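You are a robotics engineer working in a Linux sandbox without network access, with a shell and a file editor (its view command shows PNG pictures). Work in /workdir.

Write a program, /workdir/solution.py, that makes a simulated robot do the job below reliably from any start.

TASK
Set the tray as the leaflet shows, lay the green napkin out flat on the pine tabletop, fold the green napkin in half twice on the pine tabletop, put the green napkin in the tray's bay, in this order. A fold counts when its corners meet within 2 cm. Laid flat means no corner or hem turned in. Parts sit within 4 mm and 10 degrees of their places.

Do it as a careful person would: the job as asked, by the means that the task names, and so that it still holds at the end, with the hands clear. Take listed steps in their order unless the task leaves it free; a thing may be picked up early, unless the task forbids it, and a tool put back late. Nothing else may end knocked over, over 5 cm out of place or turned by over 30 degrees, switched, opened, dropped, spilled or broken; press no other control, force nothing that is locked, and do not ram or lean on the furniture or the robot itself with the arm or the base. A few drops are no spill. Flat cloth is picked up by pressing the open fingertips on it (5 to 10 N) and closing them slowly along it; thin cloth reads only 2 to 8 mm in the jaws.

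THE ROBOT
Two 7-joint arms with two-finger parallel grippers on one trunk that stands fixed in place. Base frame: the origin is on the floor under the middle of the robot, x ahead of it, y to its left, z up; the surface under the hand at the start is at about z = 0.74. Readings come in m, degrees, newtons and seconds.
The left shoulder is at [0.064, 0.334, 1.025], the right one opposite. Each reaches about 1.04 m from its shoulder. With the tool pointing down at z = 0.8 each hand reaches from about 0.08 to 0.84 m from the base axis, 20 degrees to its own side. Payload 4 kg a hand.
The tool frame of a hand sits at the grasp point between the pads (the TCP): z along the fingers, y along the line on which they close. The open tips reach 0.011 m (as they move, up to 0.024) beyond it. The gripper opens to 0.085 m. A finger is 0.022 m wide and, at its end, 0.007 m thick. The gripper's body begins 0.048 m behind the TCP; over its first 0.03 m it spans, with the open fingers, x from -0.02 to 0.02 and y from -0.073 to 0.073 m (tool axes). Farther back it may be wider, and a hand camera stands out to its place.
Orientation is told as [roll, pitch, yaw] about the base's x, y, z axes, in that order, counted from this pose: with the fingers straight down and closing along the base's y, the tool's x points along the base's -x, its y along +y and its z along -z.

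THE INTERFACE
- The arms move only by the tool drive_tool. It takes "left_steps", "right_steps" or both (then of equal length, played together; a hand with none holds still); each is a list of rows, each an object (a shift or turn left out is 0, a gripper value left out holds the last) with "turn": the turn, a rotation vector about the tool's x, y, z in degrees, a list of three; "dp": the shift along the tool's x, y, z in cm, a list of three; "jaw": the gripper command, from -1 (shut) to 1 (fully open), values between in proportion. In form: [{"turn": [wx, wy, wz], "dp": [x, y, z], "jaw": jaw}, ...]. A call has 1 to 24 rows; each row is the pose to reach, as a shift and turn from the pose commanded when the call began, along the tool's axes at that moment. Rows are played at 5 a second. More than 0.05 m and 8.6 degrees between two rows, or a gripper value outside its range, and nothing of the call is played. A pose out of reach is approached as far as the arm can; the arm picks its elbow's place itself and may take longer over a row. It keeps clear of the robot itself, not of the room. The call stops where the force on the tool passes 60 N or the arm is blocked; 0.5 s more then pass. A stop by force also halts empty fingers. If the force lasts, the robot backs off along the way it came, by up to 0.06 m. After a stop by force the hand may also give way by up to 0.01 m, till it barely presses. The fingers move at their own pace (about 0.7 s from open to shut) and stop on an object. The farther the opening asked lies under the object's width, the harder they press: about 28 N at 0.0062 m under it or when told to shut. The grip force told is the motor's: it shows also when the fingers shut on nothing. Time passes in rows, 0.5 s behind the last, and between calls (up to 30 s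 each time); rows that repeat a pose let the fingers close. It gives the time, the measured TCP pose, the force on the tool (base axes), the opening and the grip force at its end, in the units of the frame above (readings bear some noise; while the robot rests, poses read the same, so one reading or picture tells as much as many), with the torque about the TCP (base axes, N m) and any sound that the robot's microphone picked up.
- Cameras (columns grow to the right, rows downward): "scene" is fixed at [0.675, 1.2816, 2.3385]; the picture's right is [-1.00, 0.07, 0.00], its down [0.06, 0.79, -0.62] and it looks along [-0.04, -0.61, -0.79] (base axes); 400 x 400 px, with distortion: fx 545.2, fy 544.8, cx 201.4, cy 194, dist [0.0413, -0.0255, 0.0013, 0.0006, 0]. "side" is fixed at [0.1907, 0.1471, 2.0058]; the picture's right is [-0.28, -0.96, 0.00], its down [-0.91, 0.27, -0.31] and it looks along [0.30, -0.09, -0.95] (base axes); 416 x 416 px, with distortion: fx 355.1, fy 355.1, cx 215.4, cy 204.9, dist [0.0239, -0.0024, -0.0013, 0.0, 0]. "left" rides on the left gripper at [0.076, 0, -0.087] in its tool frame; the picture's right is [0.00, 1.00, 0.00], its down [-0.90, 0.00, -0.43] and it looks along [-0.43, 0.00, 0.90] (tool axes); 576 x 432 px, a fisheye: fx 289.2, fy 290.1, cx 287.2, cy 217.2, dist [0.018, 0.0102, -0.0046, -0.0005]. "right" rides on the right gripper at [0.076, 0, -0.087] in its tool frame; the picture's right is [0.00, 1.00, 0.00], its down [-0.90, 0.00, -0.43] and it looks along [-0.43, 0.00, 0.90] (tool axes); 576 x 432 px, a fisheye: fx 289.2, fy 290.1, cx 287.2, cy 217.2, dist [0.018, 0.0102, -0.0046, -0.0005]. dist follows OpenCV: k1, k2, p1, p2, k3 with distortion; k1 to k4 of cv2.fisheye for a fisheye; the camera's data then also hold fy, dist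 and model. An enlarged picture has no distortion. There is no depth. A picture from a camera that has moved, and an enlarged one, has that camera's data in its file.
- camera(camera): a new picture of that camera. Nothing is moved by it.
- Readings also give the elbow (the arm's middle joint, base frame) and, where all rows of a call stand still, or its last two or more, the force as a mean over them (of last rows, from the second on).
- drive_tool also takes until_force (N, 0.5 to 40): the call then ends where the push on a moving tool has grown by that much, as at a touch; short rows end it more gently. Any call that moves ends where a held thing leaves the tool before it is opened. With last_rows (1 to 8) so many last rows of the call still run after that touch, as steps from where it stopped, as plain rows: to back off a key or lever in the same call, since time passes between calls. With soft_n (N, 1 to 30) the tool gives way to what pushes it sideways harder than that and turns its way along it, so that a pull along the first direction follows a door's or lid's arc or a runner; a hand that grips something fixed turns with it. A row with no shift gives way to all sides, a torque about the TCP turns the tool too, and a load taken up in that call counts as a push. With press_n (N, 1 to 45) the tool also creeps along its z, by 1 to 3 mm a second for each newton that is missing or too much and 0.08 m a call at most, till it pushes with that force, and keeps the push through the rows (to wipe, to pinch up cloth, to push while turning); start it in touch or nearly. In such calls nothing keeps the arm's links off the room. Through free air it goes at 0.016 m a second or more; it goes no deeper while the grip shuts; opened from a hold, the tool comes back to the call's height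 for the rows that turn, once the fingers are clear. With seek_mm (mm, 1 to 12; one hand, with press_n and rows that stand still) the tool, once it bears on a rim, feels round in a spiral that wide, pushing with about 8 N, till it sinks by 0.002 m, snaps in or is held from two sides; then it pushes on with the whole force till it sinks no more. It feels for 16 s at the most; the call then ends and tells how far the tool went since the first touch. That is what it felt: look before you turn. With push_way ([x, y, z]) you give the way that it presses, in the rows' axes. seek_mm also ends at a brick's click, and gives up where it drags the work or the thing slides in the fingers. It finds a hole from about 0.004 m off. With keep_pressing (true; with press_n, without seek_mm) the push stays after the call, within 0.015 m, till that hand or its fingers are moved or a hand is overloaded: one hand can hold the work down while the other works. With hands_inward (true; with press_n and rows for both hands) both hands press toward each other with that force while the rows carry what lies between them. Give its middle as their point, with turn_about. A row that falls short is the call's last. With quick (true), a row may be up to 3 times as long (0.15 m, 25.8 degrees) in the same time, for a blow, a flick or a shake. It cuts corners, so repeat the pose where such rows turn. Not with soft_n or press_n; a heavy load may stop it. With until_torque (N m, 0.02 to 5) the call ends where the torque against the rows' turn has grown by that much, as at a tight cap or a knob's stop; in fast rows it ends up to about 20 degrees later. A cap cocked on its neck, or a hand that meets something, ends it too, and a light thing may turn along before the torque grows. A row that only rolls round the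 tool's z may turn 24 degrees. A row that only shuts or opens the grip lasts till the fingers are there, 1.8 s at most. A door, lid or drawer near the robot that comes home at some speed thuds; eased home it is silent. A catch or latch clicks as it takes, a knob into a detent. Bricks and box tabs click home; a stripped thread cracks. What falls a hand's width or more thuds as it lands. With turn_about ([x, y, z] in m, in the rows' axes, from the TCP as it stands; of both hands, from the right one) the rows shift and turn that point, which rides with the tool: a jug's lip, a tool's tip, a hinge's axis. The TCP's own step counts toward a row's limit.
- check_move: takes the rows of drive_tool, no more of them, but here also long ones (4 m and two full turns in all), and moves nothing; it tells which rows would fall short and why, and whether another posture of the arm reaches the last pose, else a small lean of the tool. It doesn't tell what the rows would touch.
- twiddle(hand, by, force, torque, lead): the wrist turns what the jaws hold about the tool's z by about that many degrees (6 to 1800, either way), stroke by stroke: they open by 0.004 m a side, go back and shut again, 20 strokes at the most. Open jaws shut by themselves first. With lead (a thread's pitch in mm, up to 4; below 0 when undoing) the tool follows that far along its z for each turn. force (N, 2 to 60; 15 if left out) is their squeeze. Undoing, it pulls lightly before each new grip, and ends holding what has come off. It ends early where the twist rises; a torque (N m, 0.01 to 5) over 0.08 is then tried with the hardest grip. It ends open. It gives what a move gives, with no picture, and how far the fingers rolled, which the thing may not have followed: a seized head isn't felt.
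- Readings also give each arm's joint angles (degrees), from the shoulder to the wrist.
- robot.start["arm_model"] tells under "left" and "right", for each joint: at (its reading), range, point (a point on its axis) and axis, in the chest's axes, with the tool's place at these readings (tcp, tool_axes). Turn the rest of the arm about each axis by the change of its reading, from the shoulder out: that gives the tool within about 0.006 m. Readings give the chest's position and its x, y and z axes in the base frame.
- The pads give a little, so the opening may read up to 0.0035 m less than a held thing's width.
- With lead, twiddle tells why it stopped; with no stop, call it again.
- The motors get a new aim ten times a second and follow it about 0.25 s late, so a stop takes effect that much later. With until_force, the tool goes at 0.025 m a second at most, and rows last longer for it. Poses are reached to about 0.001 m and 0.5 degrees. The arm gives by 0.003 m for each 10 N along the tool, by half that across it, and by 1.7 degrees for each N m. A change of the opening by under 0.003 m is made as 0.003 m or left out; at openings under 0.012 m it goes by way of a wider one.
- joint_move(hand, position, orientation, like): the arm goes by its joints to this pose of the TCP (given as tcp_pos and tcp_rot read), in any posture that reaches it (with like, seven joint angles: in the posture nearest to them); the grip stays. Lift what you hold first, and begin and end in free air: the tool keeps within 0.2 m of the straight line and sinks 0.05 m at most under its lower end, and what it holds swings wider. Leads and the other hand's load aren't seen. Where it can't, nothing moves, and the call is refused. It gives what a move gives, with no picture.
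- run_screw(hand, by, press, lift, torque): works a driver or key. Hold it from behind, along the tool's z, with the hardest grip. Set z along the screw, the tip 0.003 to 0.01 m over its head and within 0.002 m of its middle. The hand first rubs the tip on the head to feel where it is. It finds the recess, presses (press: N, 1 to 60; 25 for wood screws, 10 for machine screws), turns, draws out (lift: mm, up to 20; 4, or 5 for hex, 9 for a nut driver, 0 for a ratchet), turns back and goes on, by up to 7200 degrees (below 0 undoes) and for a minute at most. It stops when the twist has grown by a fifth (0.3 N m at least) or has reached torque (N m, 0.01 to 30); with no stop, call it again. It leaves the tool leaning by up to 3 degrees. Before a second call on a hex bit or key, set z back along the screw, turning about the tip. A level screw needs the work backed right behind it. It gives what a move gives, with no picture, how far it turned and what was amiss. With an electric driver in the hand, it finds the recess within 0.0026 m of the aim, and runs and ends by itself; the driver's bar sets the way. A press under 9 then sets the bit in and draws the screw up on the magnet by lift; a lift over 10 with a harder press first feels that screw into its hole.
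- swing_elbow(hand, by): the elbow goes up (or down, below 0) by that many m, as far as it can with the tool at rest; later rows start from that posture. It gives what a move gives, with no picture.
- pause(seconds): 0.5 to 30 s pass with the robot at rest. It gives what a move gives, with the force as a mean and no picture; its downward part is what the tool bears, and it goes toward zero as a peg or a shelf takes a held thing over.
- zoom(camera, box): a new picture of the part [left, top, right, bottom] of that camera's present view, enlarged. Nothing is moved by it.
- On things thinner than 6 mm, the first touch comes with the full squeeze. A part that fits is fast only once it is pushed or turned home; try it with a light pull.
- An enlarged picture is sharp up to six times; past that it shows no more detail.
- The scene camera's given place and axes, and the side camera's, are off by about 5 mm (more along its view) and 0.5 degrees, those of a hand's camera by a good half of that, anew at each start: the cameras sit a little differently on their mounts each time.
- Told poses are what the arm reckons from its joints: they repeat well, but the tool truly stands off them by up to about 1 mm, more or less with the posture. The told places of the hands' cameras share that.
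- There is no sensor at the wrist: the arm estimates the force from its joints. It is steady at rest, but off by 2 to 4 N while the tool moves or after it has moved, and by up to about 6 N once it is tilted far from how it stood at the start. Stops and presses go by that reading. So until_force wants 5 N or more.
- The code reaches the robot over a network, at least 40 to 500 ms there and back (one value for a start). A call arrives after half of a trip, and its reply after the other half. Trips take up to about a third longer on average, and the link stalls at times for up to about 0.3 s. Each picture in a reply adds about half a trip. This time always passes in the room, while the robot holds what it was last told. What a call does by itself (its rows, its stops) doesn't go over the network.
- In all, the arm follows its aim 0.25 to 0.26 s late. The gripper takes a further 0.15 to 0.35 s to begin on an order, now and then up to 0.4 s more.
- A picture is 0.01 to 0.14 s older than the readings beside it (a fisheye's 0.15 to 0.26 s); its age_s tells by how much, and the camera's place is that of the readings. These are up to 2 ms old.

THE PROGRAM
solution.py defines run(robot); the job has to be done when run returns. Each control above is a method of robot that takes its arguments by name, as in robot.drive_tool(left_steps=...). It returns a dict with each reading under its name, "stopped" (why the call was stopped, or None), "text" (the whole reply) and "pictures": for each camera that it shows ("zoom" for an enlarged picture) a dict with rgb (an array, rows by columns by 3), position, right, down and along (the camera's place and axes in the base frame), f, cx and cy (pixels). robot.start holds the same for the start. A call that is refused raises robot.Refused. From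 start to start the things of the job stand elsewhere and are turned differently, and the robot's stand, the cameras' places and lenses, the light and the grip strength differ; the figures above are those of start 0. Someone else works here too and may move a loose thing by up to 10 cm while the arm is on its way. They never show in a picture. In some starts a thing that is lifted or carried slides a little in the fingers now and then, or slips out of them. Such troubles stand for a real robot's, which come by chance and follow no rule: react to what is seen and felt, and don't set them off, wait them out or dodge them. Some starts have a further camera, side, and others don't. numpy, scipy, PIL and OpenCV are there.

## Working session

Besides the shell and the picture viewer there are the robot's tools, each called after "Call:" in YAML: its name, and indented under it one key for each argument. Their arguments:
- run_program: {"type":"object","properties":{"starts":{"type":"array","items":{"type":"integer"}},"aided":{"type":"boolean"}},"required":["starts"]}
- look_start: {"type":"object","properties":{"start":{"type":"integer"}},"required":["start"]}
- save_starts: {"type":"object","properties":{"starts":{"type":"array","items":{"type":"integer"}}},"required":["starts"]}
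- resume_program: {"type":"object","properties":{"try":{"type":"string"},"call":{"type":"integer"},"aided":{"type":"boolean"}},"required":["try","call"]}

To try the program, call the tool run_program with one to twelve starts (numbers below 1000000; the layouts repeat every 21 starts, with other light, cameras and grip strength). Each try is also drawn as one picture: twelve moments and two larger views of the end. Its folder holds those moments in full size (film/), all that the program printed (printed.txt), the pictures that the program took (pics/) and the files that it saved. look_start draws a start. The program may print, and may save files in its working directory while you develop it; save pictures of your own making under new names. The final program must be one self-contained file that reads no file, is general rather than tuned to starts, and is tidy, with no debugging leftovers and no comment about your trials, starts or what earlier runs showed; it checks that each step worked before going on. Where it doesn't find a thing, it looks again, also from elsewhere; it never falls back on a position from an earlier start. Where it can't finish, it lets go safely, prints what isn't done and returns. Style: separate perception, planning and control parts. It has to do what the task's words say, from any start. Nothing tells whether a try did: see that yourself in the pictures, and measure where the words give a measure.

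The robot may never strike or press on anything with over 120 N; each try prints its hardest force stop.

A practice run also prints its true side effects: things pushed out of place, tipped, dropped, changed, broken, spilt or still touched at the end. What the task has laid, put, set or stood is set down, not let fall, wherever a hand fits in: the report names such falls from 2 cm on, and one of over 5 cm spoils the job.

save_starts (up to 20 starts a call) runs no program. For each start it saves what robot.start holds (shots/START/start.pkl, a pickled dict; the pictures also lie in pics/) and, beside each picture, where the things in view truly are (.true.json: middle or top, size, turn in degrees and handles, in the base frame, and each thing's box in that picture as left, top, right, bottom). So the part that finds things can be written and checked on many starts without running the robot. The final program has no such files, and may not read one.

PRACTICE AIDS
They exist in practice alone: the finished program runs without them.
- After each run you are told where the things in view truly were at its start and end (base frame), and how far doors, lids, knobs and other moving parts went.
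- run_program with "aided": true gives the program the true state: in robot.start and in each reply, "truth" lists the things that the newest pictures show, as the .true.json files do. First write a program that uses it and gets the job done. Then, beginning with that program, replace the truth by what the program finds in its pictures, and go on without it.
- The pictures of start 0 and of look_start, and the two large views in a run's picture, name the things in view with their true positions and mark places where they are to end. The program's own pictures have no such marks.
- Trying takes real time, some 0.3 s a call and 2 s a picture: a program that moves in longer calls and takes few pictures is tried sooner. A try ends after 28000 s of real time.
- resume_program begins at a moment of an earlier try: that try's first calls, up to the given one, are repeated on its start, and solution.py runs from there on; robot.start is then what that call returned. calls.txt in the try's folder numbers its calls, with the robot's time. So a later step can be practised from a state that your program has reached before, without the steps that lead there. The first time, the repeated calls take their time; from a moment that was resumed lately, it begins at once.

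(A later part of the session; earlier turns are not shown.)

```bash
cd /workdir; ls; ls src dev | head -150; cat src/q3_folds.py
```

```text
dev
pics
runs
shots
solution.py
src
src_mirror
src_v1
src_v2
src_v3
src_v4
start0
dev:
a.png
aims.pk
b.png
b2.py
base.py
build.sh
c2.py
c3.py
cl.py
cloth.py
dbg.py
drops.py
dsum.sh
e1.py
e2.py
e3.py
e60.py
e61.py
e70.py
e71.py
e72.py
e73.py
ed.py
errs.py
f1.pk
first4.py
lib.py
lying.pk
m.py
mock.py
mont.py
notray.py
pumpk.pk
pumpk2.pk
pumps.pk
recs.py
show.py
solution_v2.py
sum.sh
t1.py
t10.py
t100.py
t101.py
t102.py
t103.py
t104.py
t11.py
t110.py
t111.py
t112.py
t113.py
t114.py
t115.npy
t115.py
t12.py
t13.py
t14.py
t15.py
t16.py
t17.py
t18.py
t19.py
t2.py
t20.py
t21.py
t22.py
t23.py
t24.py
t25.py
t26.py
t27.py
t28.py
t29.py
t3.py
t30.py
t31.py
t32.py
t33.py
t4.py
t40.py
t41.py
t42.py
t43.py
t44.py
t45.py
t46.py
t47.py
t48.py
t49.py
t5.py
t50.py
t6.py
t60.py
t61.py
t62.py
t7.py
t70.py
t71.py
t72.py
t73.py
t74.py
t75.py
t76.py
t8.py
t80.py
t81.py
t82.py
t83.py
t84.py
t85.py
t86.py
t87.py
t88.py
t89.py
t9.py
t90.py
t91.py
t92.py
t93.py
t94.py
t95.py
t96.py
topple.py
truth.py
v.py
x1.py
x2.py
x3.py
x4.py
x5.py
x6.py

src:
p0_head.py
p1_camera.py
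p2_tray.py
p3_parts.py
p4_napkin.py
q1_poses.py
q2_grasps.py
q3_folds.py
r1_arms.py
r2_bench.py
r3_tray.py
r4_napkin.py
r9_run.py


# The napkin is moved about under pressing fingertips. To be lifted, its near hem is slid just over the table's
# edge, where the fingers take it by its faces; they then turn it upright and lay it over.

PAIR_GAP, SINGLE_GAP, HEM_GAP = 0.06, 0.075, 0.04
SIDE = {'left': 1, 'right': -1}
HEM_INSET, STACK_INSET = 0.02, 0.025
HEM_FALL, CLOTH_SHEAR = 0.018, 0.0125


def press_pose(point, heading, gap, lean=(0.0, 0.0)):
    """The pose that has the open fingertips just touching the napkin."""
    q = tips_at(np.r_[point[:2], NAPKIN_Z], heading, lean, gap)
    return shifted(q, abs(tool_axes(q)[2]) @ [0.009, 0.005, 0] * UP)


def pair_poses(frame, spot, spacing, tilt, swing):
    """Both hands on the napkin, to the left and right of a spot on it. The right wrist leans toward its shoulder."""
    stances = {'left': (frame.yaw + 90, 5), 'right': (frame.yaw - 90 - swing, tilt)}
    return {hand: press_pose(frame.point(np.add(spot, (0, SIDE[hand] * spacing / 2)), 0), heading, PAIR_GAP, lean * unit(heading))
            for hand, (heading, lean) in stances.items()}


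def plan_drag(frames, ahead, solids):
    """Poses in which both hands take the open napkin through some places, pressing as far apart as there is room for."""
    outline = hand_points(PAIR_GAP)
    best, least = None, np.inf
    for back, narrower, tilt, swing in product((0, 0.03, 0.06, 0.10), (0, 0.04, 0.08), (20, 27, 33), (0, 30)):
        cost = 6 * (back + narrower) + (tilt + swing) / 200
        if cost < least:
            way = [pair_poses(frame, (ahead - back, narrower / 2), 0.24 - narrower, tilt, swing) for frame in frames]
            strain = max(arm_strain(hand, shifted(q, rise * UP)) for pair in way for hand, q in pair.items() for rise in (0, 0.05))
            room = min(clearance('right', pair['right'], outline, solids) for pair in way)
            cost += strain / 4 + 10 * max(0, strain - 0.9) + 200 * max(0, 0.008 - room)
            if cost < least:
                best, least = way, cost
    return best


def hem_grips(corners, near_edge, spacing, inset):
    """Where the fingertips take the hem: one hand by each corner, or both by the left one, where the layers lie higher."""
    left = np.array([near_edge - 0.0025, corners['left'][1] - inset, TABLE_Z])
    if spacing is None:
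        return {'left': left, 'right': np.array([left[0], corners['right'][1] + inset, TABLE_Z])}
    return {'left': left + 0.0005 * UP, 'right': left + [0, -spacing, 0.004]}


def taut_spacing(grips):
    """How far apart the hands hold the open napkin's hem: straight even if it lay in ripples, but not so taut that it slides."""
    return max(grips['left'][1] - grips['right'][1] + 0.002, OPEN[1] - 2 * HEM_INSET)


def hem_pose(hand, point, near_edge, turned=0.0, gap=0.0):
    """The pose that has the fingertips on the hem: across it as it lies (turned = 0), or holding it upright (1)."""
    side, slant = SIDE[hand], (60 if near_edge < 0.29 else 50)
    lying = np.r_[side * (90 - slant), 50 * unit(180 - side * slant)[:2]]
    angles = lying + turned * (np.array([side * 90, 0, side * 37]) - lying)
    return tips_at(point, angles[0], angles[1:], gap)


def hem_approach(grips, near_edge):
    """Poses that bring the hands from above to just short of their grips, and last the poses at the grips."""
    wider = max(0, 0.21 - norm(grips['left'] - grips['right']))
    return [{hand: hem_pose(hand, grip + [-back, -aside * (hand == 'right'), rise], near_edge, gap=0.02) for hand, grip in grips.items()}
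            for back, aside, rise in ((0.01, wider, 0.16), (0.02, 0, 0.05), (0.032, 0, 0), (0, 0, 0))]


def hem_poses(point, spacing, near_edge, turned=1.0, skew=0.0):
    """Both hands holding the hem, to the left and right of a point."""
    return {hand: hem_pose(hand, point + side * np.array([skew, spacing / 2, 0]), near_edge, turned) for hand, side in SIDE.items()}


def fold_arc(y, spacing, near_edge):
    """Poses that lift the hem until it is turned over and bring it most of the way to the far hem."""
    return [hem_poses(np.array([near_edge + ahead, y, NAPKIN_Z + rise]), spacing, near_edge, turned) for ahead, rise, turned in (
        (0, 0.025, 0), (0.01, 0.10, 0.4), (0.02, 0.19, 0.7), (0.04, 0.18, 0.85), (0.08, 0.13, 1), (0.15, 0.075, 1), (0.18, 0.045, 1))]


def mirrored(grip, held_corner, lower_corner):
    """Where a point near a held corner belongs once the fold is made."""
    return lower_corner + (grip - held_corner) * [-1, 1, 0]


def first_landing(targets, y, spacing, near_edge):
    """Where the hands, whose middle is at y, let go of the first fold, given where their grips belong. The hem falls forward
    as it is released. The cloth is a little out of square, which is shared between an offset and a slant of the hem."""
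    middle, skew = (targets['left'] + targets['right']) / 2, (targets['left'] - targets['right'])[0] / 2
    shear = (CLOTH_SHEAR + y - middle[1] - skew) / 2
    return hem_poses(np.r_[middle[:2] + [-HEM_FALL, 0.42 * shear], TABLE_Z + 0.013], spacing, near_edge, skew=skew + 0.34 * shear)


def second_landing(targets, _, spacing, near_edge):
    """The same for the second fold, where all corners lie by the left hand."""
    return hem_poses(np.r_[targets['left'][:2] + [-HEM_FALL, 0.006 - spacing / 2], TABLE_Z + 0.017], spacing, near_edge)


def way_off_hem(q, sweep):
    """Poses that draw the open fingers off the hem. On the way they swing ahead from the wrist, to lay it over if it stays standing."""
    swung = q + [sweep, 0, 0, 0, -np.degrees(sweep / HAND_LENGTH), 0]
    return [shifted(at, -back * tool_axes(at)[:, 2]) for at, back in ((q, 0.008), (swung, 0.010), (swung, 0.036))]


def straight_wrist(hand, point, heading):
    """The pose that has the fingertips at a point and the hand in line with the forearm."""
    home, lower = SHOULDER[hand] - point, FOREARM + HAND_LENGTH + tip_length(0)
    rise = np.arcsin(home[2] / norm(home)) + np.arccos((home @ home + lower ** 2 - UPPER_ARM ** 2) / (2 * norm(home) * lower))
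    return tips_at(point, heading, (90 - np.degrees(rise)) * unit(bearing(home)))


def bay_way(y, spacing, near_edge, tray):
    """Poses that carry the folded napkin, hanging, over the far side of the bay, and poses that lay it down from there.
    The right wrist passes through straight as it rises; passing beside that, it would be wound half a turn."""
    def over_bay(ahead, rise):
        return hem_poses(tray.point(BAY_CENTRE + [ahead, 0.004], TABLE_Z + rise), spacing, near_edge)

    lift = [hem_poses(np.array([near_edge + ahead, y, TABLE_Z + rise]), spacing, near_edge, turned)
            for ahead, rise, turned in ((0, 0.028, 0), (0.04, 0.10, 0.4), (0.16, 0.21, 1))]
    lift[1]['right'] = straight_wrist('right', np.array([near_edge + 0.04, y - spacing / 2, TABLE_Z + 0.10]), lift[1]['right'][3])
    carry = [over_bay(0.015, 0.21), over_bay(0.098, 0.21), over_bay(0.098, 0.175)]
    return lift + carry, [over_bay(0.098 - 0.156 * k, 0.165 - 0.141 * k ** 1.25) for k in np.linspace(0, 1, 9)]
```

```bash
cd /workdir; cat src/r4_napkin.py; cat src/r9_run.py
```

```text
class NapkinJob:
    """Lays the napkin flat, folds it twice and puts it into the bay."""

    def __init__(self, bench):
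        self.bench, self.arms = bench, bench.arms
        self.sheet = self.corners = self.grips = None

    @property
    def edge(self):
        return self.bench.near_edge

    def lay_flat(self):
        """Draws the napkin square onto a free part of the table, until all of it lies there flat.
        Cloth wrinkles ahead of the hands and is drawn smooth behind them, so they press near the hem that leads."""
        tray = self.bench.tray
        y = max(0.35 if self.edge < 0.34 else 0.30, tray.y + 0.42)
        self.survey(self.sheet.frame if self.sheet else Frame(self.edge + 0.19, tray.y + 0.36, 0), OPEN)
        for _ in range(6):
            now = self.sheet.frame
            on_table = self.sheet.outline[:, 0].min() > self.edge + 0.003
            if on_table and self.sheet.is_flat(OPEN) and abs(now.yaw) < 3 and abs(now.y - y) < 0.02:
                return
            forward = not on_table or now.x < self.edge + 0.2
            goal = Frame(self.edge + (0.21 if forward else 0.185), y, 0)
            clear = Frame(max(now.x, goal.x), now.y + np.clip(goal.y - now.y, -0.02, 0.06), now.yaw)
            self.drag([now, clear, goal], np.clip(3 * (goal.x - now.x), -0.08, 0.08))
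            self.survey(goal, OPEN)
        raise Trouble('the napkin does not lie flat')

    def first_fold(self):
        for _ in range(4):
            self.bring_to_edge(OPEN, 0.0135)
            if self.take_hem(None) and self.fold(taut_spacing(self.grips), first_landing):
                return self.check_fold(HALVED[::-1])
            self.lay_flat()
        raise Trouble('the hands could not keep hold of the hem')

    def second_fold(self):
        """Turns the halved napkin so that its open side is on the left, and folds its near end over."""
        edge, now = self.edge, self.sheet.frame
        y = np.interp(edge, [0.27, 0.42], [0.42, 0.35])
        pivot = max(y - 0.08, self.bench.tray.y + 0.325)
        self.slide(now, [Frame(edge + 0.17, pivot, now.yaw), Frame(edge + 0.21, pivot, 30), Frame(edge + 0.22, pivot + 0.01, 60),
                         Frame(edge + 0.22, pivot + 0.025, 90), Frame(edge + 0.21, y, 90)], -90)
        self.survey(Frame(edge + 0.21, y, 0), HALVED)
        for _ in range(4):
            self.bring_to_edge(HALVED, 0.0165)
            if self.take_hem(0.125) and self.fold(0.127, second_landing):
                return self.check_fold(QUARTERED)
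            self.survey(self.sheet.frame, HALVED)
        raise Trouble('the hands could not keep hold of the hem')

    def put_in_bay(self):
        """Turns the folded napkin so that its corners are near and left, takes it there and lays it into the bay."""
        now = self.sheet.frame
        turned = Frame(self.edge + 0.15, now.y, 90)
        self.slide(now, [replace(turned, yaw=now.yaw), turned], -45)
        self.survey(replace(turned, yaw=0), QUARTERED)
        sides = self.sheet.end(1) - self.sheet.end(-1)
        self.look_at_tray()
        for _ in range(4):
            self.bring_to_edge(QUARTERED, 0.022, sides)
            if self.take_hem(0.10, HEM_GAP + 0.01, STACK_INSET):
                carry, lay = bay_way(self.grips['left'][1] - 0.05, 0.10, self.edge, self.bench.tray)
                self.arms.move(carry, 0.0, step=0.025, hold=3)
                self.arms.move(lay, 0.0, step=0.016, hold=1)
                self.release(0.022)
                return self.check_bay()
            self.survey(self.sheet.frame, QUARTERED)
        raise Trouble('the hands could not take the folded napkin')

    def stand_by(self):
        """Takes the right hand out of the left one's way."""
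        now, aside = self.arms.pose('right'), pose([self.edge + 0.15, -0.10, 0.97], -60, (0, -15))
        if norm((now - aside)[:3]) > 0.01:
            if now[2] < 0.9:
                self.arms.shift(['right'], (0.92 - now[2]) * UP)
            self.arms.reseat('right', aside)
            self.arms.wait(['right'], 1, FULL_GAP)

    def survey(self, guess, size):
        """Looks at the napkin from above, again from elsewhere if it is not where or what it should be."""
        self.stand_by()
        self.sheet, height = None, 0.12 + max(size)
        for turn in (0, 90, -90, 0):
            middle = guess.point((0, 0), NAPKIN_Z)
            self.bench.view('left', guess.point(box(size / 2 + 0.01, [0]), TABLE_Z), height)
            sheet = find_napkin(self.arms.look('left'), middle, max(size) / 2 + 0.18, self.edge)
            if sheet and abs(2 * sheet.half - size).max() < 0.035 and norm(sheet.middle - middle) < 0.06:
                self.sheet = sheet
                return
            guess = sheet.frame if sheet else Frame(*(middle + 0.2 * unit(turn))[:2], 0)
            height += 0.03
        raise Trouble('the napkin does not show in the shape that it should have')

    def press_along(self, way, gap):
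        """Presses the open fingertips on the napkin at the first poses and takes it along through the others."""
        def raised(rise):
            return {hand: shifted(q, rise * UP) for hand, q in way[0].items()}

        arms = self.arms
        arms.move([raised(0.12), raised(0.05), raised(0.002)], gap)
        arms.wait(way[0], 3, press_n=6)
        level = [{hand: shifted(q, (arms.pose(hand) - q)[2] * UP) for hand, q in poses.items()} for poses in way[1:]]
        arms.move(level, gap, step=0.018, press_n=6)
        arms.shift(way[0], 0.05 * UP, gap=gap)

    def drag(self, frames, ahead):
        """Takes the open napkin through some places under both hands."""
        self.press_along(plan_drag(frames, ahead, self.bench.solids()), PAIR_GAP)

    def slide(self, start, frames, heading, spot=(0, 0)):
        """Takes the folded napkin through some places under the left hand."""
        self.press_along([{'left': press_pose(frame.point(spot, 0), frame.yaw + heading, SINGLE_GAP)} for frame in [start] + frames], SINGLE_GAP)

    def bring_to_edge(self, size, overhang, sides=None):
        """Slides the napkin until its near hem stands over the table's edge. A pale hem hardly shows against the floor,
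        so it is reckoned from the far end if the sides are given."""
        for leeway in (0.004, 0.004, 0.004, 0.005, 0.006, 0.007):
            left, right = self.sheet.end(-1) if sides is None else self.sheet.end(1) - sides
            excess = self.edge - overhang - np.array([left[0], right[0]])
            if abs(excess[0]) < leeway and abs(excess[1]) < leeway + 0.003 * (size is not OPEN):
                return
            hem = Frame(*(left + right)[:2] / 2, bearing(left - right) - 90)
            goal = Frame(self.edge - overhang, hem.y, 0)
            if size is OPEN:
                self.drag([hem, goal], 0.13)
            else:
                self.slide(hem, [replace(hem, yaw=0), goal], 0, (min(0.11, size[0] * 0.45), 0))
            self.survey(replace(goal, x=goal.x + size[0] / 2), size)
        raise Trouble("the napkin could not be brought to the table's edge")

    def holds(self):
        return all(self.arms.grips(hand) and self.arms.gap(hand) > 0.0005 for hand in HANDS)

    def take_hem(self, spacing, gap=HEM_GAP, inset=HEM_INSET):
        """Shuts both hands on the hem where it stands over the edge. They back off again if a close look does not show
        its corners there, or if either hand misses it."""
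        arms = self.arms
        expected = {hand: self.sheet.corner(-1, SIDE[hand]) for hand in (HANDS[:1] if spacing else HANDS)}
        approach = hem_approach(hem_grips(expected, self.edge, spacing, inset), self.edge)[:-1]
        arms.move({'left': approach[0]['left']}, gap)
        arms.reseat('right', approach[0]['right'])
        arms.move(approach[1:], gap, step=0.03, hold=1)
        self.corners = {hand: self.close_look(hand, corner, -1, 0.022) for hand, corner in expected.items()}
        if all(corner is not None for corner in self.corners.values()):
            self.grips = hem_grips(self.corners, self.edge, spacing, inset)
            arms.move(hem_approach(self.grips, self.edge)[-2:], gap, step=0.012, hold=1)
            arms.raise_elbow('right', 0.15)
            arms.shut(HANDS)
            arms.shift(HANDS, [-0.004, 0, 0], gap=0.0)
            if self.holds():
                arms.shift(HANDS, 0.010 * UP, gap=0.0, step=0.005)
                return True
        self.back_off(approach, gap)
        return False

    def back_off(self, approach, gap):
        self.arms.wait(HANDS, 3, gap)
        self.arms.move(approach[::-1], gap, step=0.025)

    def close_look(self, hand, guess, ahead, leeway):
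        """The napkin's near or far corner on a hand's side, as that hand's camera shows it close to a guess; or None."""
        sheet = find_napkin(self.arms.look(hand), np.r_[guess[:2], NAPKIN_Z], 0.09, self.edge)
        if sheet and abs(sheet.frame.yaw) < 15 and norm((sheet.corner(ahead, SIDE[hand]) - guess)[:2]) < leeway:
            return sheet.corner(ahead, SIDE[hand])
        return None

    def fold(self, spacing, landing):
        """Lays the held hem over onto the far one, with the hands that far apart; tells whether they had hold of it all
        the way. They come down steeply at the end, or the upper layer would push the lower one along."""
        grips = self.grips
        y = (grips['left'][1] + grips['right'][1]) / 2
        arc = fold_arc(y, spacing, self.edge)
        self.arms.move(arc, 0.0, step=0.02, hold=1)
        if not self.holds():
            self.arms.move(arc[-2::-1], 0.0, step=0.02)
            self.back_off(hem_approach(grips, self.edge)[:-1], HEM_GAP)
            return False
        targets = {hand: mirrored(grips[hand], corner, self.far_corner(hand, corner[1])) for hand, corner in self.corners.items()}
        goals = landing(targets, y, spacing, self.edge)
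        for offset in ([-0.004, 0, 0.015], np.zeros(3)):
            self.arms.move({hand: shifted(q, offset) for hand, q in goals.items()}, 0.0, step=0.01, hold=1)
        self.release(0.018, 0.025)
        return True

    def far_corner(self, hand, y):
        for _ in range(3):
            corner = self.close_look(hand, np.array([self.edge + 0.245, y, NAPKIN_Z]), 1, 0.05)
            if corner is not None:
                return corner
            self.arms.shift(HANDS, [-0.015, 0, 0.01], gap=0.0, step=0.01, hold=1)
        raise Trouble("the napkin's far corner does not show")

    def release(self, gap, sweep=0.0):
        """Opens the fingers a little and takes them off the hem."""
        arms = self.arms
        arms.wait(HANDS, 4, gap)
        arms.move({hand: way_off_hem(arms.pose(hand), sweep) for hand in HANDS}, gap, step=0.008)
        arms.shift(HANDS, [-0.02, 0, 0.08], gap=gap, hold=1)

    def check_fold(self, size):
        self.survey(Frame(self.edge + 0.16, self.sheet.frame.y, 0), size)
        if self.sheet.mismatch(size) > 0.025:
            raise Trouble("the napkin's corners do not meet")

    def look_at_tray(self):
        self.bench.view('right', self.bench.tray.point(box(TRAY_HALF, [0]), TRAY_TOP), 0.33)
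        picture = self.arms.look('right')
        if not self.bench.check_tray(picture, BAY_CENTRE):
            picture = self.bench.locate_tray()
        self.stand_by()
        return picture

    def check_bay(self):
        self.arms.shift(HANDS, 0.06 * UP)
        self.arms.move({'left': REST['left']}, FULL_GAP)
        self.stand_by()
        picture, tray = self.look_at_tray(), self.bench.tray
        self.sheet = find_napkin(picture, tray.point(BAY_CENTRE, BAY_Z + 0.008), 0.2, 9)
        if not self.sheet or (abs(tray.local(self.sheet.outline) - BAY_CENTRE) > BAY_HALF + 0.005).any():
            raise Trouble('the napkin does not lie within the bay')


def let_go(arms):
    """Lowers what a hand still holds until it bears, opens the fingers and raises the hands."""
    for hand in HANDS:
        try:
            if arms.grips(hand):
                arms.shift([hand], min(0, TABLE_Z + 0.02 - arms.pose(hand)[2]) * UP, step=0.005, until_force=6)
                arms.wait([hand], 4, arms.gap(hand) + 0.015)
            arms.shift([hand], max(0, TABLE_Z + 0.16 - arms.pose(hand)[2]) * UP, step=0.02)
        except Trouble as trouble:
            print(f'The {hand} hand could not be taken clear: {trouble}.')


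def run(robot):
    arms = Arms(robot)
    bench = Bench(arms)
    napkin = NapkinJob(bench)
    steps = [('finding the things', bench.get_bearings), ('setting the tray', TrayJob(bench).run),
             ('laying the napkin flat', napkin.lay_flat), ('the first fold', napkin.first_fold),
             ('the second fold', napkin.second_fold), ('putting the napkin in the bay', napkin.put_in_bay)]
    for index, (_, step) in enumerate(steps):
        try:
            step()
        except Trouble as trouble:
            let_go(arms)
            print(f'Stopped because {trouble}. Not done: {", ".join(name for name, _ in steps[index:])}.')
            return
```

```bash
cd /workdir; cat src/r3_tray.py; cat dev/t102.py
```

```text
NEAR_NUDGES = np.array([(0, 0), (7, 0), (-7, 0), (0, 10), (0, -10), (14, 0), (-14, 0)]) * 1e-4
FAR_NUDGES = np.array([(0, 0), *product((0, 7, -7, 14, -14), (15, -15)), (21, 0), (-21, 0)]) * 1e-4


class TrayJob:
    """Sets the parts into the tray with the right hand, in the leaflet's order."""

    def __init__(self, bench):
        self.bench, self.arms = bench, bench.arms
        self.place = self.grasp = self.held = self.goal_yaw = self.doubted = None

    def run(self):
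        for self.place in LEAFLET_STEPS:
            setbacks = 0
            for _ in range(10):
                try:
                    if self.fill():
                        break
                except Trouble:
                    setbacks += 1
                    if setbacks > 2:
                        raise
                    if self.recover():
                        break
            else:
                raise Trouble(f'the {self.place.kind.name} could not be set')
            self.bench.filled.append(self.place)
            self.bench.stray = None

    def fill(self):
        """One attempt to fetch a part and seat it; tells whether it sits."""
        self.held = None
        part, tray = self.sight(self.place.kind), self.bench.tray
        self.grasp = None if part.toppled else plan_grasp(part, self.place.part(tray), self.bench.solids(but=part))
        if self.grasp is None:
            return self.stand_up(part) if part.toppled and part.kind is not CARD else self.fetch(part)
        self.goal_yaw = part.yaw + self.grasp.turn - tray.yaw
        seen = self.confirm(part)
        if seen is None:
            self.arms.shift(['right'], 0.04 * UP)
            return False
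        if not (self.pick(self.renew(part, seen)) and self.carry() and self.seat()):
            return self.set_aside()
        self.withdraw(self.grasp.loose_gap)
        return self.verify()

    def confirm(self, part):
        """The part as it shows from just over it, or None if it seems to have been moved. That view may be poor, so a part
        that was doubted and has been sighted again in the same place is taken to be there."""
        seen = fit_standing(self.approach(part), part, 0.005)
        if seen.support > 0.55 and norm(seen.foot - part.foot) < 0.005 and abs(wrap(seen.yaw - part.yaw)) < 5:
            return seen
        doubted, self.doubted = self.doubted, part
        return part if doubted and norm(doubted.foot - part.foot) < 0.003 else None

    def stand_up(self, part):
        """Stands a toppled part up in the bay, taking it from the side on which a close look shows its top. One that rests
        on its top is taken as if it lay level, and so needs two goes."""
        for lie in ways_to_lie(part):
            level = laid(lie, lie.yaw, min(lie.tilt, 95))
            self.grasp = plan_righting(level, self.bench.tray, self.bench.solids(but=part))
            if self.grasp is None:
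                continue
            if top_signs(self.approach(level), lie) > 1 or lie.tilt > 115:
                self.pick(self.renew(part, laid(level, self.grasp.heading, level.tilt)))
                return self.set_aside()
            self.arms.shift(['right'], 0.04 * UP)
        return self.fetch(part)

    def fetch(self, part):
        """Takes a part into the bay as it stands or lies, since the hand has more room there."""
        self.grasp = None if part.kind is CARD else plan_fetch(part, self.bench.solids(but=part))
        if self.grasp is None:
            raise Trouble(f'the hand has no way to take the {part.kind.name}')
        self.approach(part)
        self.pick(part)
        return self.set_aside(part.toppled)

    def set_aside(self, lying=False):
        """Takes what is held to the bay, where it can be taken afresh; then goes on as recover does."""
        if self.held and self.holds():
            goal, _ = plan_stand(self.held, self.arms.pose('right'), self.grasp.loose_gap, self.bench.tray, self.bench.solids(), lying)
            if goal is not None:
                self.transport(shifted(goal, HEADROOM * UP))
        return self.recover()

    def recover(self):
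        """Sets down what is still between the fingers and looks for a part that has left them; tells whether it is in its seat."""
        arms, bench = self.arms, self.bench
        spot = np.r_[arms.pose('right')[:2], TABLE_Z]
        if self.held and arms.grips('right') and arms.gap('right') > 0.0003:
            arms.shift(['right'], min(0, TABLE_Z - self.carried().foot[2]) * UP, step=0.005, until_force=6)
        self.withdraw(min(arms.gap('right') + 0.006, FULL_GAP) if arms.gap('right') > 0.0003 else 0.0)
        if not self.held:
            return False
        bench.stray = self.place.kind
        if self.verify():
            return True
        bench.inspect(spot, 0.135, 0.37)
        return False

    def sight(self, kind):
        """A loose part of a kind, as a close look from above shows it: one that has strayed onto the tray or toppled, else the nearest."""
        bench = self.bench
        for heading in (0, 0, -45, 45):
            bench.search()
            if not any(part.kind is kind for part in bench.loose):
                raise Trouble(f'no {kind.name} was found')
            guess = min((part for part in bench.loose if part.kind is kind), key=lambda part: (part.foot[2] < BAY_Z, part.foot[0]))
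            found = [part for part in bench.inspect(np.r_[guess.middle[:2], guess.foot[2]], 0.075, 0.20, heading) if part.kind is kind]
            part = next((part for part in found if not apart(part, [guess])), None)
            if part and kind.grooves and not part.toppled:
                picture = self.arms.zoom('right', square(part.foot, 0.04, 0.04))
                fitted = fit_standing(picture, part, 0.003)
                return self.renew(part, replace(fitted, axes=yaw_axes(pumpkin_turn(picture, fitted))))
            if part:
                return part
            bench.loose = [part for part in bench.loose if part is not guess]
            bench.inspect(guess.foot, 0.135, 0.37)
        raise Trouble(f'the {kind.name} did not show in a close look')

    def renew(self, old, new):
        self.bench.loose[self.bench.loose.index(old)] = new
        return new

    def approach(self, part):
        """Brings the open hand over a part; returns a picture of it from there."""
        over = shifted(self.grasp.pose(part), (part.kind.height - part.kind.grip + 0.035) * UP)
        self.bench.travel('right', shifted(over, 0.04 * UP), FULL_GAP)
        self.bench.mind_elbow('right')
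        self.arms.move({'right': over}, hold=1)
        return self.arms.zoom('right', square(part.middle - 0.03 * UP, 0.04, 0.07))

    def pick(self, part):
        """Takes hold of a part; tells whether the fingers shut on it."""
        arms, q = self.arms, self.grasp.pose(part)
        arms.wait(['right'], 2, self.grasp.open_gap)
        arms.move({'right': [shifted(q, 0.8 * (arms.pose('right') - q)[2] * UP), q]}, step=0.005, hold=1, until_force=10)
        if not arms.stopped():
            arms.shut(['right'])
        if not self.holds():
            return False
        self.bench.loose.remove(part)
        self.held = in_hand(part, arms.pose('right'))
        self.held.foot[1] = 0
        return True

    def holds(self):
        arms, gap = self.arms, self.arms.gap('right')
        return arms.grips('right') and gap > 0.0003 and abs(gap - self.grasp.width) < self.grasp.leeway and not arms.lost()

    def carried(self):
        return in_room(self.held, self.arms.pose('right'))

    def over_seat(self, height, nudge=(0, 0)):
        """The pose that has the held part's foot at a height over its seat."""
        goal = self.place.part(self.bench.tray, self.goal_yaw)
        return pose_for(self.held, replace(goal, foot=np.r_[goal.foot[:2] + nudge, height]), self.grasp.heading + self.grasp.turn)

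    def transport(self, goal):
        """Takes the held part to a pose by a low way, for as long as it is held."""
        arms, bench = self.arms, self.bench
        way = low_route(arms.pose('right'), goal, hand_points(self.grasp.width), self.held, bench.solids(), (bench.near_edge, bench.right_edge))
        arms.move({'right': way[0]}, step=0.01)
        for stage in np.array_split(way[1:], min(bench.stages('right', goal), len(way) - 1)):
            if self.holds():
                arms.move({'right': stage}, step=0.02, hold=1)
            if self.holds():
                bench.mind_elbow('right')

    def carry(self):
        """Brings the held part over its seat and takes aim; tells whether it is still held."""
        for _ in range(2):
            self.transport(self.over_seat(self.place.rim + HEADROOM))
            if not self.holds() or self.aim(0.002):
                return self.holds()
            self.arms.shift(['right'], 0.08 * UP)
            self.bench.locate_tray()
        raise Trouble('the tray does not show under the hand')

    def aim(self, leeway):
        """Measures the tray and the held part in one picture, so that the camera's errors cancel; tells whether the tray showed."""
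        part = self.carried()
        picture = self.arms.zoom('right', square(part.foot, 0.06, part.kind.height))
        seen = fit_held(picture, part)
        if seen.support > 0.55 and norm((seen.foot - part.foot)[:2]) < leeway:
            self.held = in_hand(seen, self.arms.pose('right'))
        return self.bench.check_tray(picture, self.place.spot)

    def seat(self):
        """Lowers the held part into its seat; tells whether it stands there, still held.

        A part that bears too early is on the rim or has slid down in the fingers. Setting it on the rim on purpose
        tells its true height, and a picture taken there tells how far it is from its seat.
        """
        seated = self.touch(0, (0, 0))
        for rise, nudges in ((self.place.rim - self.place.floor, NEAR_NUDGES), (0, FAR_NUDGES)):
            seated = seated or self.touch(rise + 0.004, (-0.005, 0)) or self.feel(nudges)
        return seated and self.holds()

    def feel(self, nudges):
        """Takes aim with the held part on the rim, and tries the spots round that; tells whether it got past the rim."""
        self.held = in_hand(replace(self.carried(), foot=np.r_[self.carried().foot[:2], self.place.rim]), self.arms.pose('right'))
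        self.aim(0.004)
        return any(self.touch(0.004, nudge) for nudge in nudges)

    def touch(self, rise, nudge):
        """Raises the held part, moves it over its seat and lowers it until it bears; tells whether it got past the rim."""
        arms = self.arms
        height = self.carried().foot[2] + rise
        arms.move({'right': [shifted(arms.pose('right'), rise * UP), self.over_seat(height, nudge)]}, step=0.012, hold=1)
        if self.holds():
            arms.move({'right': self.over_seat(self.place.floor - 0.008, nudge)}, step=0.005, until_force=6)
        return not self.holds() or self.carried().foot[2] < self.place.rim - 0.003

    def withdraw(self, gap):
        """Opens the fingers and raises them over the parts."""
        self.arms.wait(['right'], 3, gap)
        q = self.arms.pose('right')
        self.arms.move({'right': [shifted(q, 0.02 * UP), shifted(q, max(0.03, TABLE_Z + 0.14 - q[2]) * UP)]}, gap, step=0.025)

    def verify(self):
        """Looks at the seat from above; a part that is there but does not sit right counts as loose again."""
        place = self.place
        points = square(place.part(self.bench.tray).foot, 0.05, place.kind.height)
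        self.bench.view('right', points, 0.18)
        picture = self.arms.zoom('right', points)
        self.bench.check_tray(picture, place.spot)
        part, sits = fit_seated(picture, place, self.bench.tray)
        self.bench.loose = [other for other in self.bench.loose if apart(other, [part])]
        if not sits:
            self.bench.stray = place.kind
            self.bench.loose += [part] * bool(part.support > 0.5)
        return sits
import glob,re,sys,numpy as np
from itertools import product
D={}
for g in sys.argv[1:]:
  for d in sorted(glob.glob('/workdir/runs/'+g+'_*')):
    t=open(d+'/log.txt').read()
    m1=re.search(r'ERR1 (\[.*?\]) (\[.*?\])',t); m2=re.search(r'ERR2 (\d+) (\[\[.*?\]\])',t); m3=re.search(r'END (\d+) (\[\[.*?\]\])',t)
    if not (m1 and m2) or int(m2[1])>40: continue
    F=np.array(eval(m2[2]),float)[:,:2]
    E=np.array(eval(m3[2]),float)[:,:2] if m3 else np.full((4,2),np.nan)
    E=np.c_[E[:,1],-E[:,0]]
    D.setdefault(g,[]).append((d[-4:],F,E))
def feats(F):
    u,l=F[0]-F[3],F[1]-F[2]
    top=np.array([max(F[0,0],F[3,0]),max(F[0,1],F[3,1])]); low=np.array([max(F[1,0],F[2,0]),max(F[1,1],F[2,1])])
    return np.r_[u,l,top-low]
def build(f):
    u,l,p=f[...,0:2],f[...,2:4],f[...,4:6]
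    c2=-np.maximum(l,0); c1=c2+l; c3=p-np.maximum(u,0); c0=c3+u
    return np.stack([c0,c1,c2,c3],-2)
def spread(C): return np.linalg.norm(C[...,:,None,:]-C[...,None,:,:],axis=-1).max((-1,-2))
res=[];mv=[]
for g,L in D.items():
    f=np.array([feats(F) for _,F,_ in L]); print(g,'u',f.mean(0)[:2].round(1),'l',f.mean(0)[2:4].round(1),'p',f.mean(0)[4:].round(1),'sd',f.std(0).round(1))
    m=np.array([(E-E.mean(0))-(F-F.mean(0)) for _,F,E in L]); print('   move',np.nanmean(m,0).round(1).tolist())
    res+=list((f-f.mean(0))*1.05); mv+=[x for x in m if np.isfinite(x).all() and abs(x).max()<12]
res=np.array(res); mv=np.array(mv); print(len(res),res.std(0).round(1)); print(np.corrcoef(res.T).round(2))
rng=np.random.default_rng(0); N=20000
r=res[rng.integers(len(res),size=N)]+rng.normal(0,1,(N,6)); m=mv[rng.integers(len(mv),size=N)]
base=np.mean([feats(F) for _,F,_ in D[sys.argv[-1]]],0)
out=[]
for dx,a,b,sh in product(range(-3,4),range(-3,3),range(-6,3),(-2,-1,0,1,2)):
    f=r+base+[sh,dx-sh,-sh,dx+sh,a,b]; C=build(f); s=np.maximum(spread(C),spread(C+m))
    out.append(((s>20).mean(),s.mean(),dx,a,b,sh))
out.sort()
for o in out[:8]: print(np.round(o,3))
print([np.round(o,3) for o in out if o[2:]==(0,0,0,0)])
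print('flipped')
for base in ([-3.5,0,0,0,0,0],[-3.5,2,0,-2,0,0],[-2,2,-2,-2,0,0]):
    out=[]
    for dx,a,b in product(range(-3,4),range(-4,3),range(-2,4)):
        C=build(r+base+[0,dx,0,dx,a,b]); s=np.maximum(spread(C),spread(C+m)); out.append(((s>20).mean(),s.mean(),dx,a,b))
    print(base,np.round(min(out),3))
```

```bash
cd /workdir; python dev/t102.py 043 059 060 2>&1 | head -40; python dev/errs.py 043; python dev/errs.py 060; diff src_v2/q3_folds.py src/q3_folds.py | head -150
```

```text
043 u [4.7 7.6] l [-7.7 -3.1] p [-2.1  5.7] sd [5.8 4.  4.5 3.  5.6 2.7]
   move [[0.4, -3.0], [2.1, -0.2], [-0.8, 3.9], [-1.6, -0.7]]
059 u [6.3 3.3] l [-9.  -2.5] p [-2.8  1.3] sd [4.2 4.7 3.9 3.  4.  3.5]
   move [[1.5, -2.1], [1.2, -0.2], [0.2, 2.2], [-2.9, 0.1]]
060 u [5.1 7.9] l [-8.1 -4.3] p [-1.   6.4] sd [3.4 2.9 2.5 3.2 4.8 2. ]
   move [[0.5, -2.5], [1.9, -0.5], [0.1, 3.2], [-2.5, -0.2]]
34 [4.8 4.1 3.9 3.2 5.1 2.9]
[[ 1.   -0.08 -0.69  0.29  0.51 -0.32]
 [-0.08  1.    0.26 -0.16  0.38  0.49]
 [-0.69  0.26  1.   -0.46 -0.23  0.4 ]
 [ 0.29 -0.16 -0.46  1.    0.21 -0.17]
 [ 0.51  0.38 -0.23  0.21  1.    0.01]
 [-0.32  0.49  0.4  -0.17  0.01  1.  ]]
[ 0.203 17.052  0.     0.    -2.    -1.   ]
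[ 0.204 16.99   0.     1.    -3.    -1.   ]
[ 0.204 17.004  0.     0.    -3.    -1.   ]
[ 0.206 17.072  0.     1.    -2.    -1.   ]
[ 0.206 17.119  0.    -1.    -2.    -1.   ]
[ 0.206 16.971  1.     1.    -2.     0.   ]
[ 0.206 16.978  0.     0.    -2.     0.   ]
[ 0.207 17.005  0.     1.    -2.     0.   ]
[array([ 0.238, 17.402,  0.   ,  0.   ,  0.   ,  0.   ])]
flipped
[-3.5, 0, 0, 0, 0, 0] [ 0.058 13.152  2.     2.     2.   ]
[-3.5, 2, 0, -2, 0, 0] [ 0.062 13.336  2.     2.     3.   ]
[-2, 2, -2, -2, 0, 0] [ 0.062 13.21   2.     1.     3.   ]
043 2104 L4 [-9,10] [6,0] | 16 [1,-6] [1,10] [3,-1] | 15 [6,2] [-9,0] [2,2]
043 2110 L10 [-5,-3] [-1,-16] | 20 [-16,1] [4,5] [-8,-4] | 20 [4,-13] [0,6] [5,-7]
043 2111 L11 [-3,-5] [8,-9] | 17 [-9,-8] [-8,4] [-16,-5] | 20 [13,-4] [5,-4] [14,-14]
043 2114 L14 [-5,0] [1,-7] | 13 [-7,-1] [0,10] [-7,-1] | 13 [3,-5] [-4,0] [6,-8]
043 2115 L15 [-4,4] [1,-4] | 14 [-5,-1] [-8,10] [-8,-2] | 13 [4,-4] [0,-8] [7,-12]
043 2116 L16 [-5,-1] [4,-10] | 16 [-9,-3] [5,4] [-3,-6] | 14 [7,-6] [1,7] [9,-2]
043 2117 L17 [-1,-4] [-2,-15] | 17 [-15,2] [2,6] [-8,0] | 17 [3,-13] [1,4] [6,-10]
043 2118 L18 [-3,-3] [6,-7] | 13 [-7,-6] [3,4] [-9,-2] | 13 [4,-7] [-2,1] [1,-13]
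043 2119 L19 [-1,1] [4,-4] | 11 [-6,-4] [-5,3] [-9,-4] | 12 [11,-1] [4,-5] [5,-11]
043 2120 L20 [-3,8] [6,-3] | 10 [-6,-5] [-7,5] [-6,-1] | 10 [10,-2] [5,-5] [8,-4]
043 2128 L7 [4,13] [2,-6] | 18 [-6,-3] [-18,2] [-12,5] | 19 [14,0] [12,-14] [8,-13]
E1 [-3.2,1.8,3.2,-7.4] sd [3.1,5.8,3.1,4.7]
F2 C1,C0,C3 [[-7.7,-3.1],[-2.8,5.7],[-7.5,-1.9]] sd [[4.5,3.0],[6.7,2.8],[4.6,2.8]]
END [[7.2,-4.8],[1.2,-1.6],[6.5,-8.4]] sd [[3.9,4.6],[5.2,6.0],[3.3,4.9]]
060 2357 L5 [-5,-4] [3,-10] | 16 [-9,-3] [1,9] [-8,-1] | 13 [2,-7] [-7,0] [0,-11]
060 2361 L9 [-2,-1] [5,-8] | 15 [-9,-4] [1,7] [-4,0] | 15 [8,-6] [-1,6] [2,-5]
060 2365 L13 [-1,5] [6,-1] | 12 [-5,-5] [-9,4] [-11,2] | 15 [4,-2] [2,-7] [-1,-15]
060 2367 L15 [-3,1] [11,-4] | 15 [-6,-10] [-3,6] [-5,-4] | 16 [16,-3] [2,-3] [7,-7]
060 2369 L17 [-6,-2] [4,-5] | 13 [-9,-1] [1,6] [-9,-3] | 15 [6,-8] [2,1] [8,-13]
060 2370 L18 [-5,-1] [9,-7] | 19 [-7,-10] [0,8] [-3,-3] | 23 [23,-1] [4,0] [17,-2]
060 2371 L19 [3,0] [4,-6] | 9 [-5,-3] [-4,3] [-7,-1] | 13 [6,-7] [6,-5] [5,-12]
060 2372 L20 [-2,3] [4,-7] | 14 [-6,-4] [-2,9] [-1,0] | 15 [7,-3] [-6,0] [9,1]
060 2374 L1 [-2,0] [9,-5] | 16 [-9,-5] [-9,8] [-16,1] | 21 [10,-7] [1,-8] [5,-20]
060 2375 L2 [-3,-2] [3,-10] | 18 [-10,-3] [5,6] [-2,-6] | 16 [4,-9] [-8,3] [1,-8]
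060 2385 L12 [0,-5] [-2,-12] | 21 [-14,1] [7,5] [-2,-1] | 22 [1,-16] [-4,5] [0,-4]
E1 [-2.4,-0.5,5.1,-6.8] sd [2.4,2.7,3.4,3.0]
F2 C1,C0,C3 [[-8.1,-4.3],[-1.1,6.5],[-6.2,-1.5]] sd [[2.5,3.2],[4.8,1.9],[4.4,2.2]]
END [[7.9,-6.3],[-0.8,-0.7],[4.8,-8.7]] sd [[6.2,4.0],[4.5,4.4],[5.1,5.9]]
8c8,9
< HEM_INSET = 0.02
---
> HEM_INSET, STACK_INSET = 0.02, 0.025
> HEM_FALL, CLOTH_SHEAR = 0.018, 0.0125
40c41
< def hem_grips(corners, near_edge, spacing=None):
---
> def hem_grips(corners, near_edge, spacing, inset):
42c43
<     left = np.array([near_edge - 0.0025, corners['left'][1] - HEM_INSET, TABLE_Z])
---
>     left = np.array([near_edge - 0.0025, corners['left'][1] - inset, TABLE_Z])
44c45
<         return {'left': left, 'right': np.array([left[0], corners['right'][1] + HEM_INSET, TABLE_Z])}
---
>         return {'left': left, 'right': np.array([left[0], corners['right'][1] + inset, TABLE_Z])}
47a49,53
> def taut_spacing(grips):
>     """How far apart the hands hold the open napkin's hem: straight even if it lay in ripples, but not so taut that it slides."""
>     return max(grips['left'][1] - grips['right'][1] + 0.002, OPEN[1] - 2 * HEM_INSET)
> 
> 
50c56
<     side, slant = SIDE[hand], (56 if near_edge < 0.29 else 50)
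---
>     side, slant = SIDE[hand], (60 if near_edge < 0.29 else 50)
57a64
>     wider = max(0, 0.21 - norm(grips['left'] - grips['right']))
59c66
<             for back, aside, rise in ((0.01, 0.10, 0.16), (0.02, 0, 0.05), (0.032, 0, 0), (0, 0, 0))]
---
>             for back, aside, rise in ((0.01, wider, 0.16), (0.02, 0, 0.05), (0.032, 0, 0), (0, 0, 0))]
79,80c86,87
<     """Where the hands let go of the first fold, given where their grips belong. The hem falls forward as it is
<     released, and it cannot be shifted sideways without being skewed, so the two errors are shared."""
---
>     """Where the hands, whose middle is at y, let go of the first fold, given where their grips belong. The hem falls forward
>     as it is released. The cloth is a little out of square, which is shared between an offset and a slant of the hem."""
82,83c89,90
<     share = (skew - (middle[1] - y)) / 2 + 0.0005
<     return hem_poses(np.array([middle[0] - 0.0145, y - share - 0.002, TABLE_Z + 0.013]), spacing, near_edge, skew=0.9 * share - 0.0021)
---
>     shear = (CLOTH_SHEAR + y - middle[1] - skew) / 2
>     return hem_poses(np.r_[middle[:2] + [-HEM_FALL, 0.42 * shear], TABLE_Z + 0.013], spacing, near_edge, skew=skew + 0.34 * shear)
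86c93
< def second_landing(targets, y, spacing, near_edge):
---
> def second_landing(targets, _, spacing, near_edge):
88c95,101
<     return hem_poses(np.r_[targets['left'][:2] + [-0.0115, 0.006 - spacing / 2], TABLE_Z + 0.017], spacing, near_edge)
---
>     return hem_poses(np.r_[targets['left'][:2] + [-HEM_FALL, 0.006 - spacing / 2], TABLE_Z + 0.017], spacing, near_edge)
> 
> 
> def way_off_hem(q, sweep):
>     """Poses that draw the open fingers off the hem. On the way they swing ahead from the wrist, to lay it over if it stays standing."""
>     swung = q + [sweep, 0, 0, 0, -np.degrees(sweep / HAND_LENGTH), 0]
>     return [shifted(at, -back * tool_axes(at)[:, 2]) for at, back in ((q, 0.008), (swung, 0.010), (swung, 0.036))]
102c115
<         return hem_poses(tray.point(BAY_CENTRE + [ahead, 0.009], TABLE_Z + rise), spacing, near_edge)
---
>         return hem_poses(tray.point(BAY_CENTRE + [ahead, 0.004], TABLE_Z + rise), spacing, near_edge)
```

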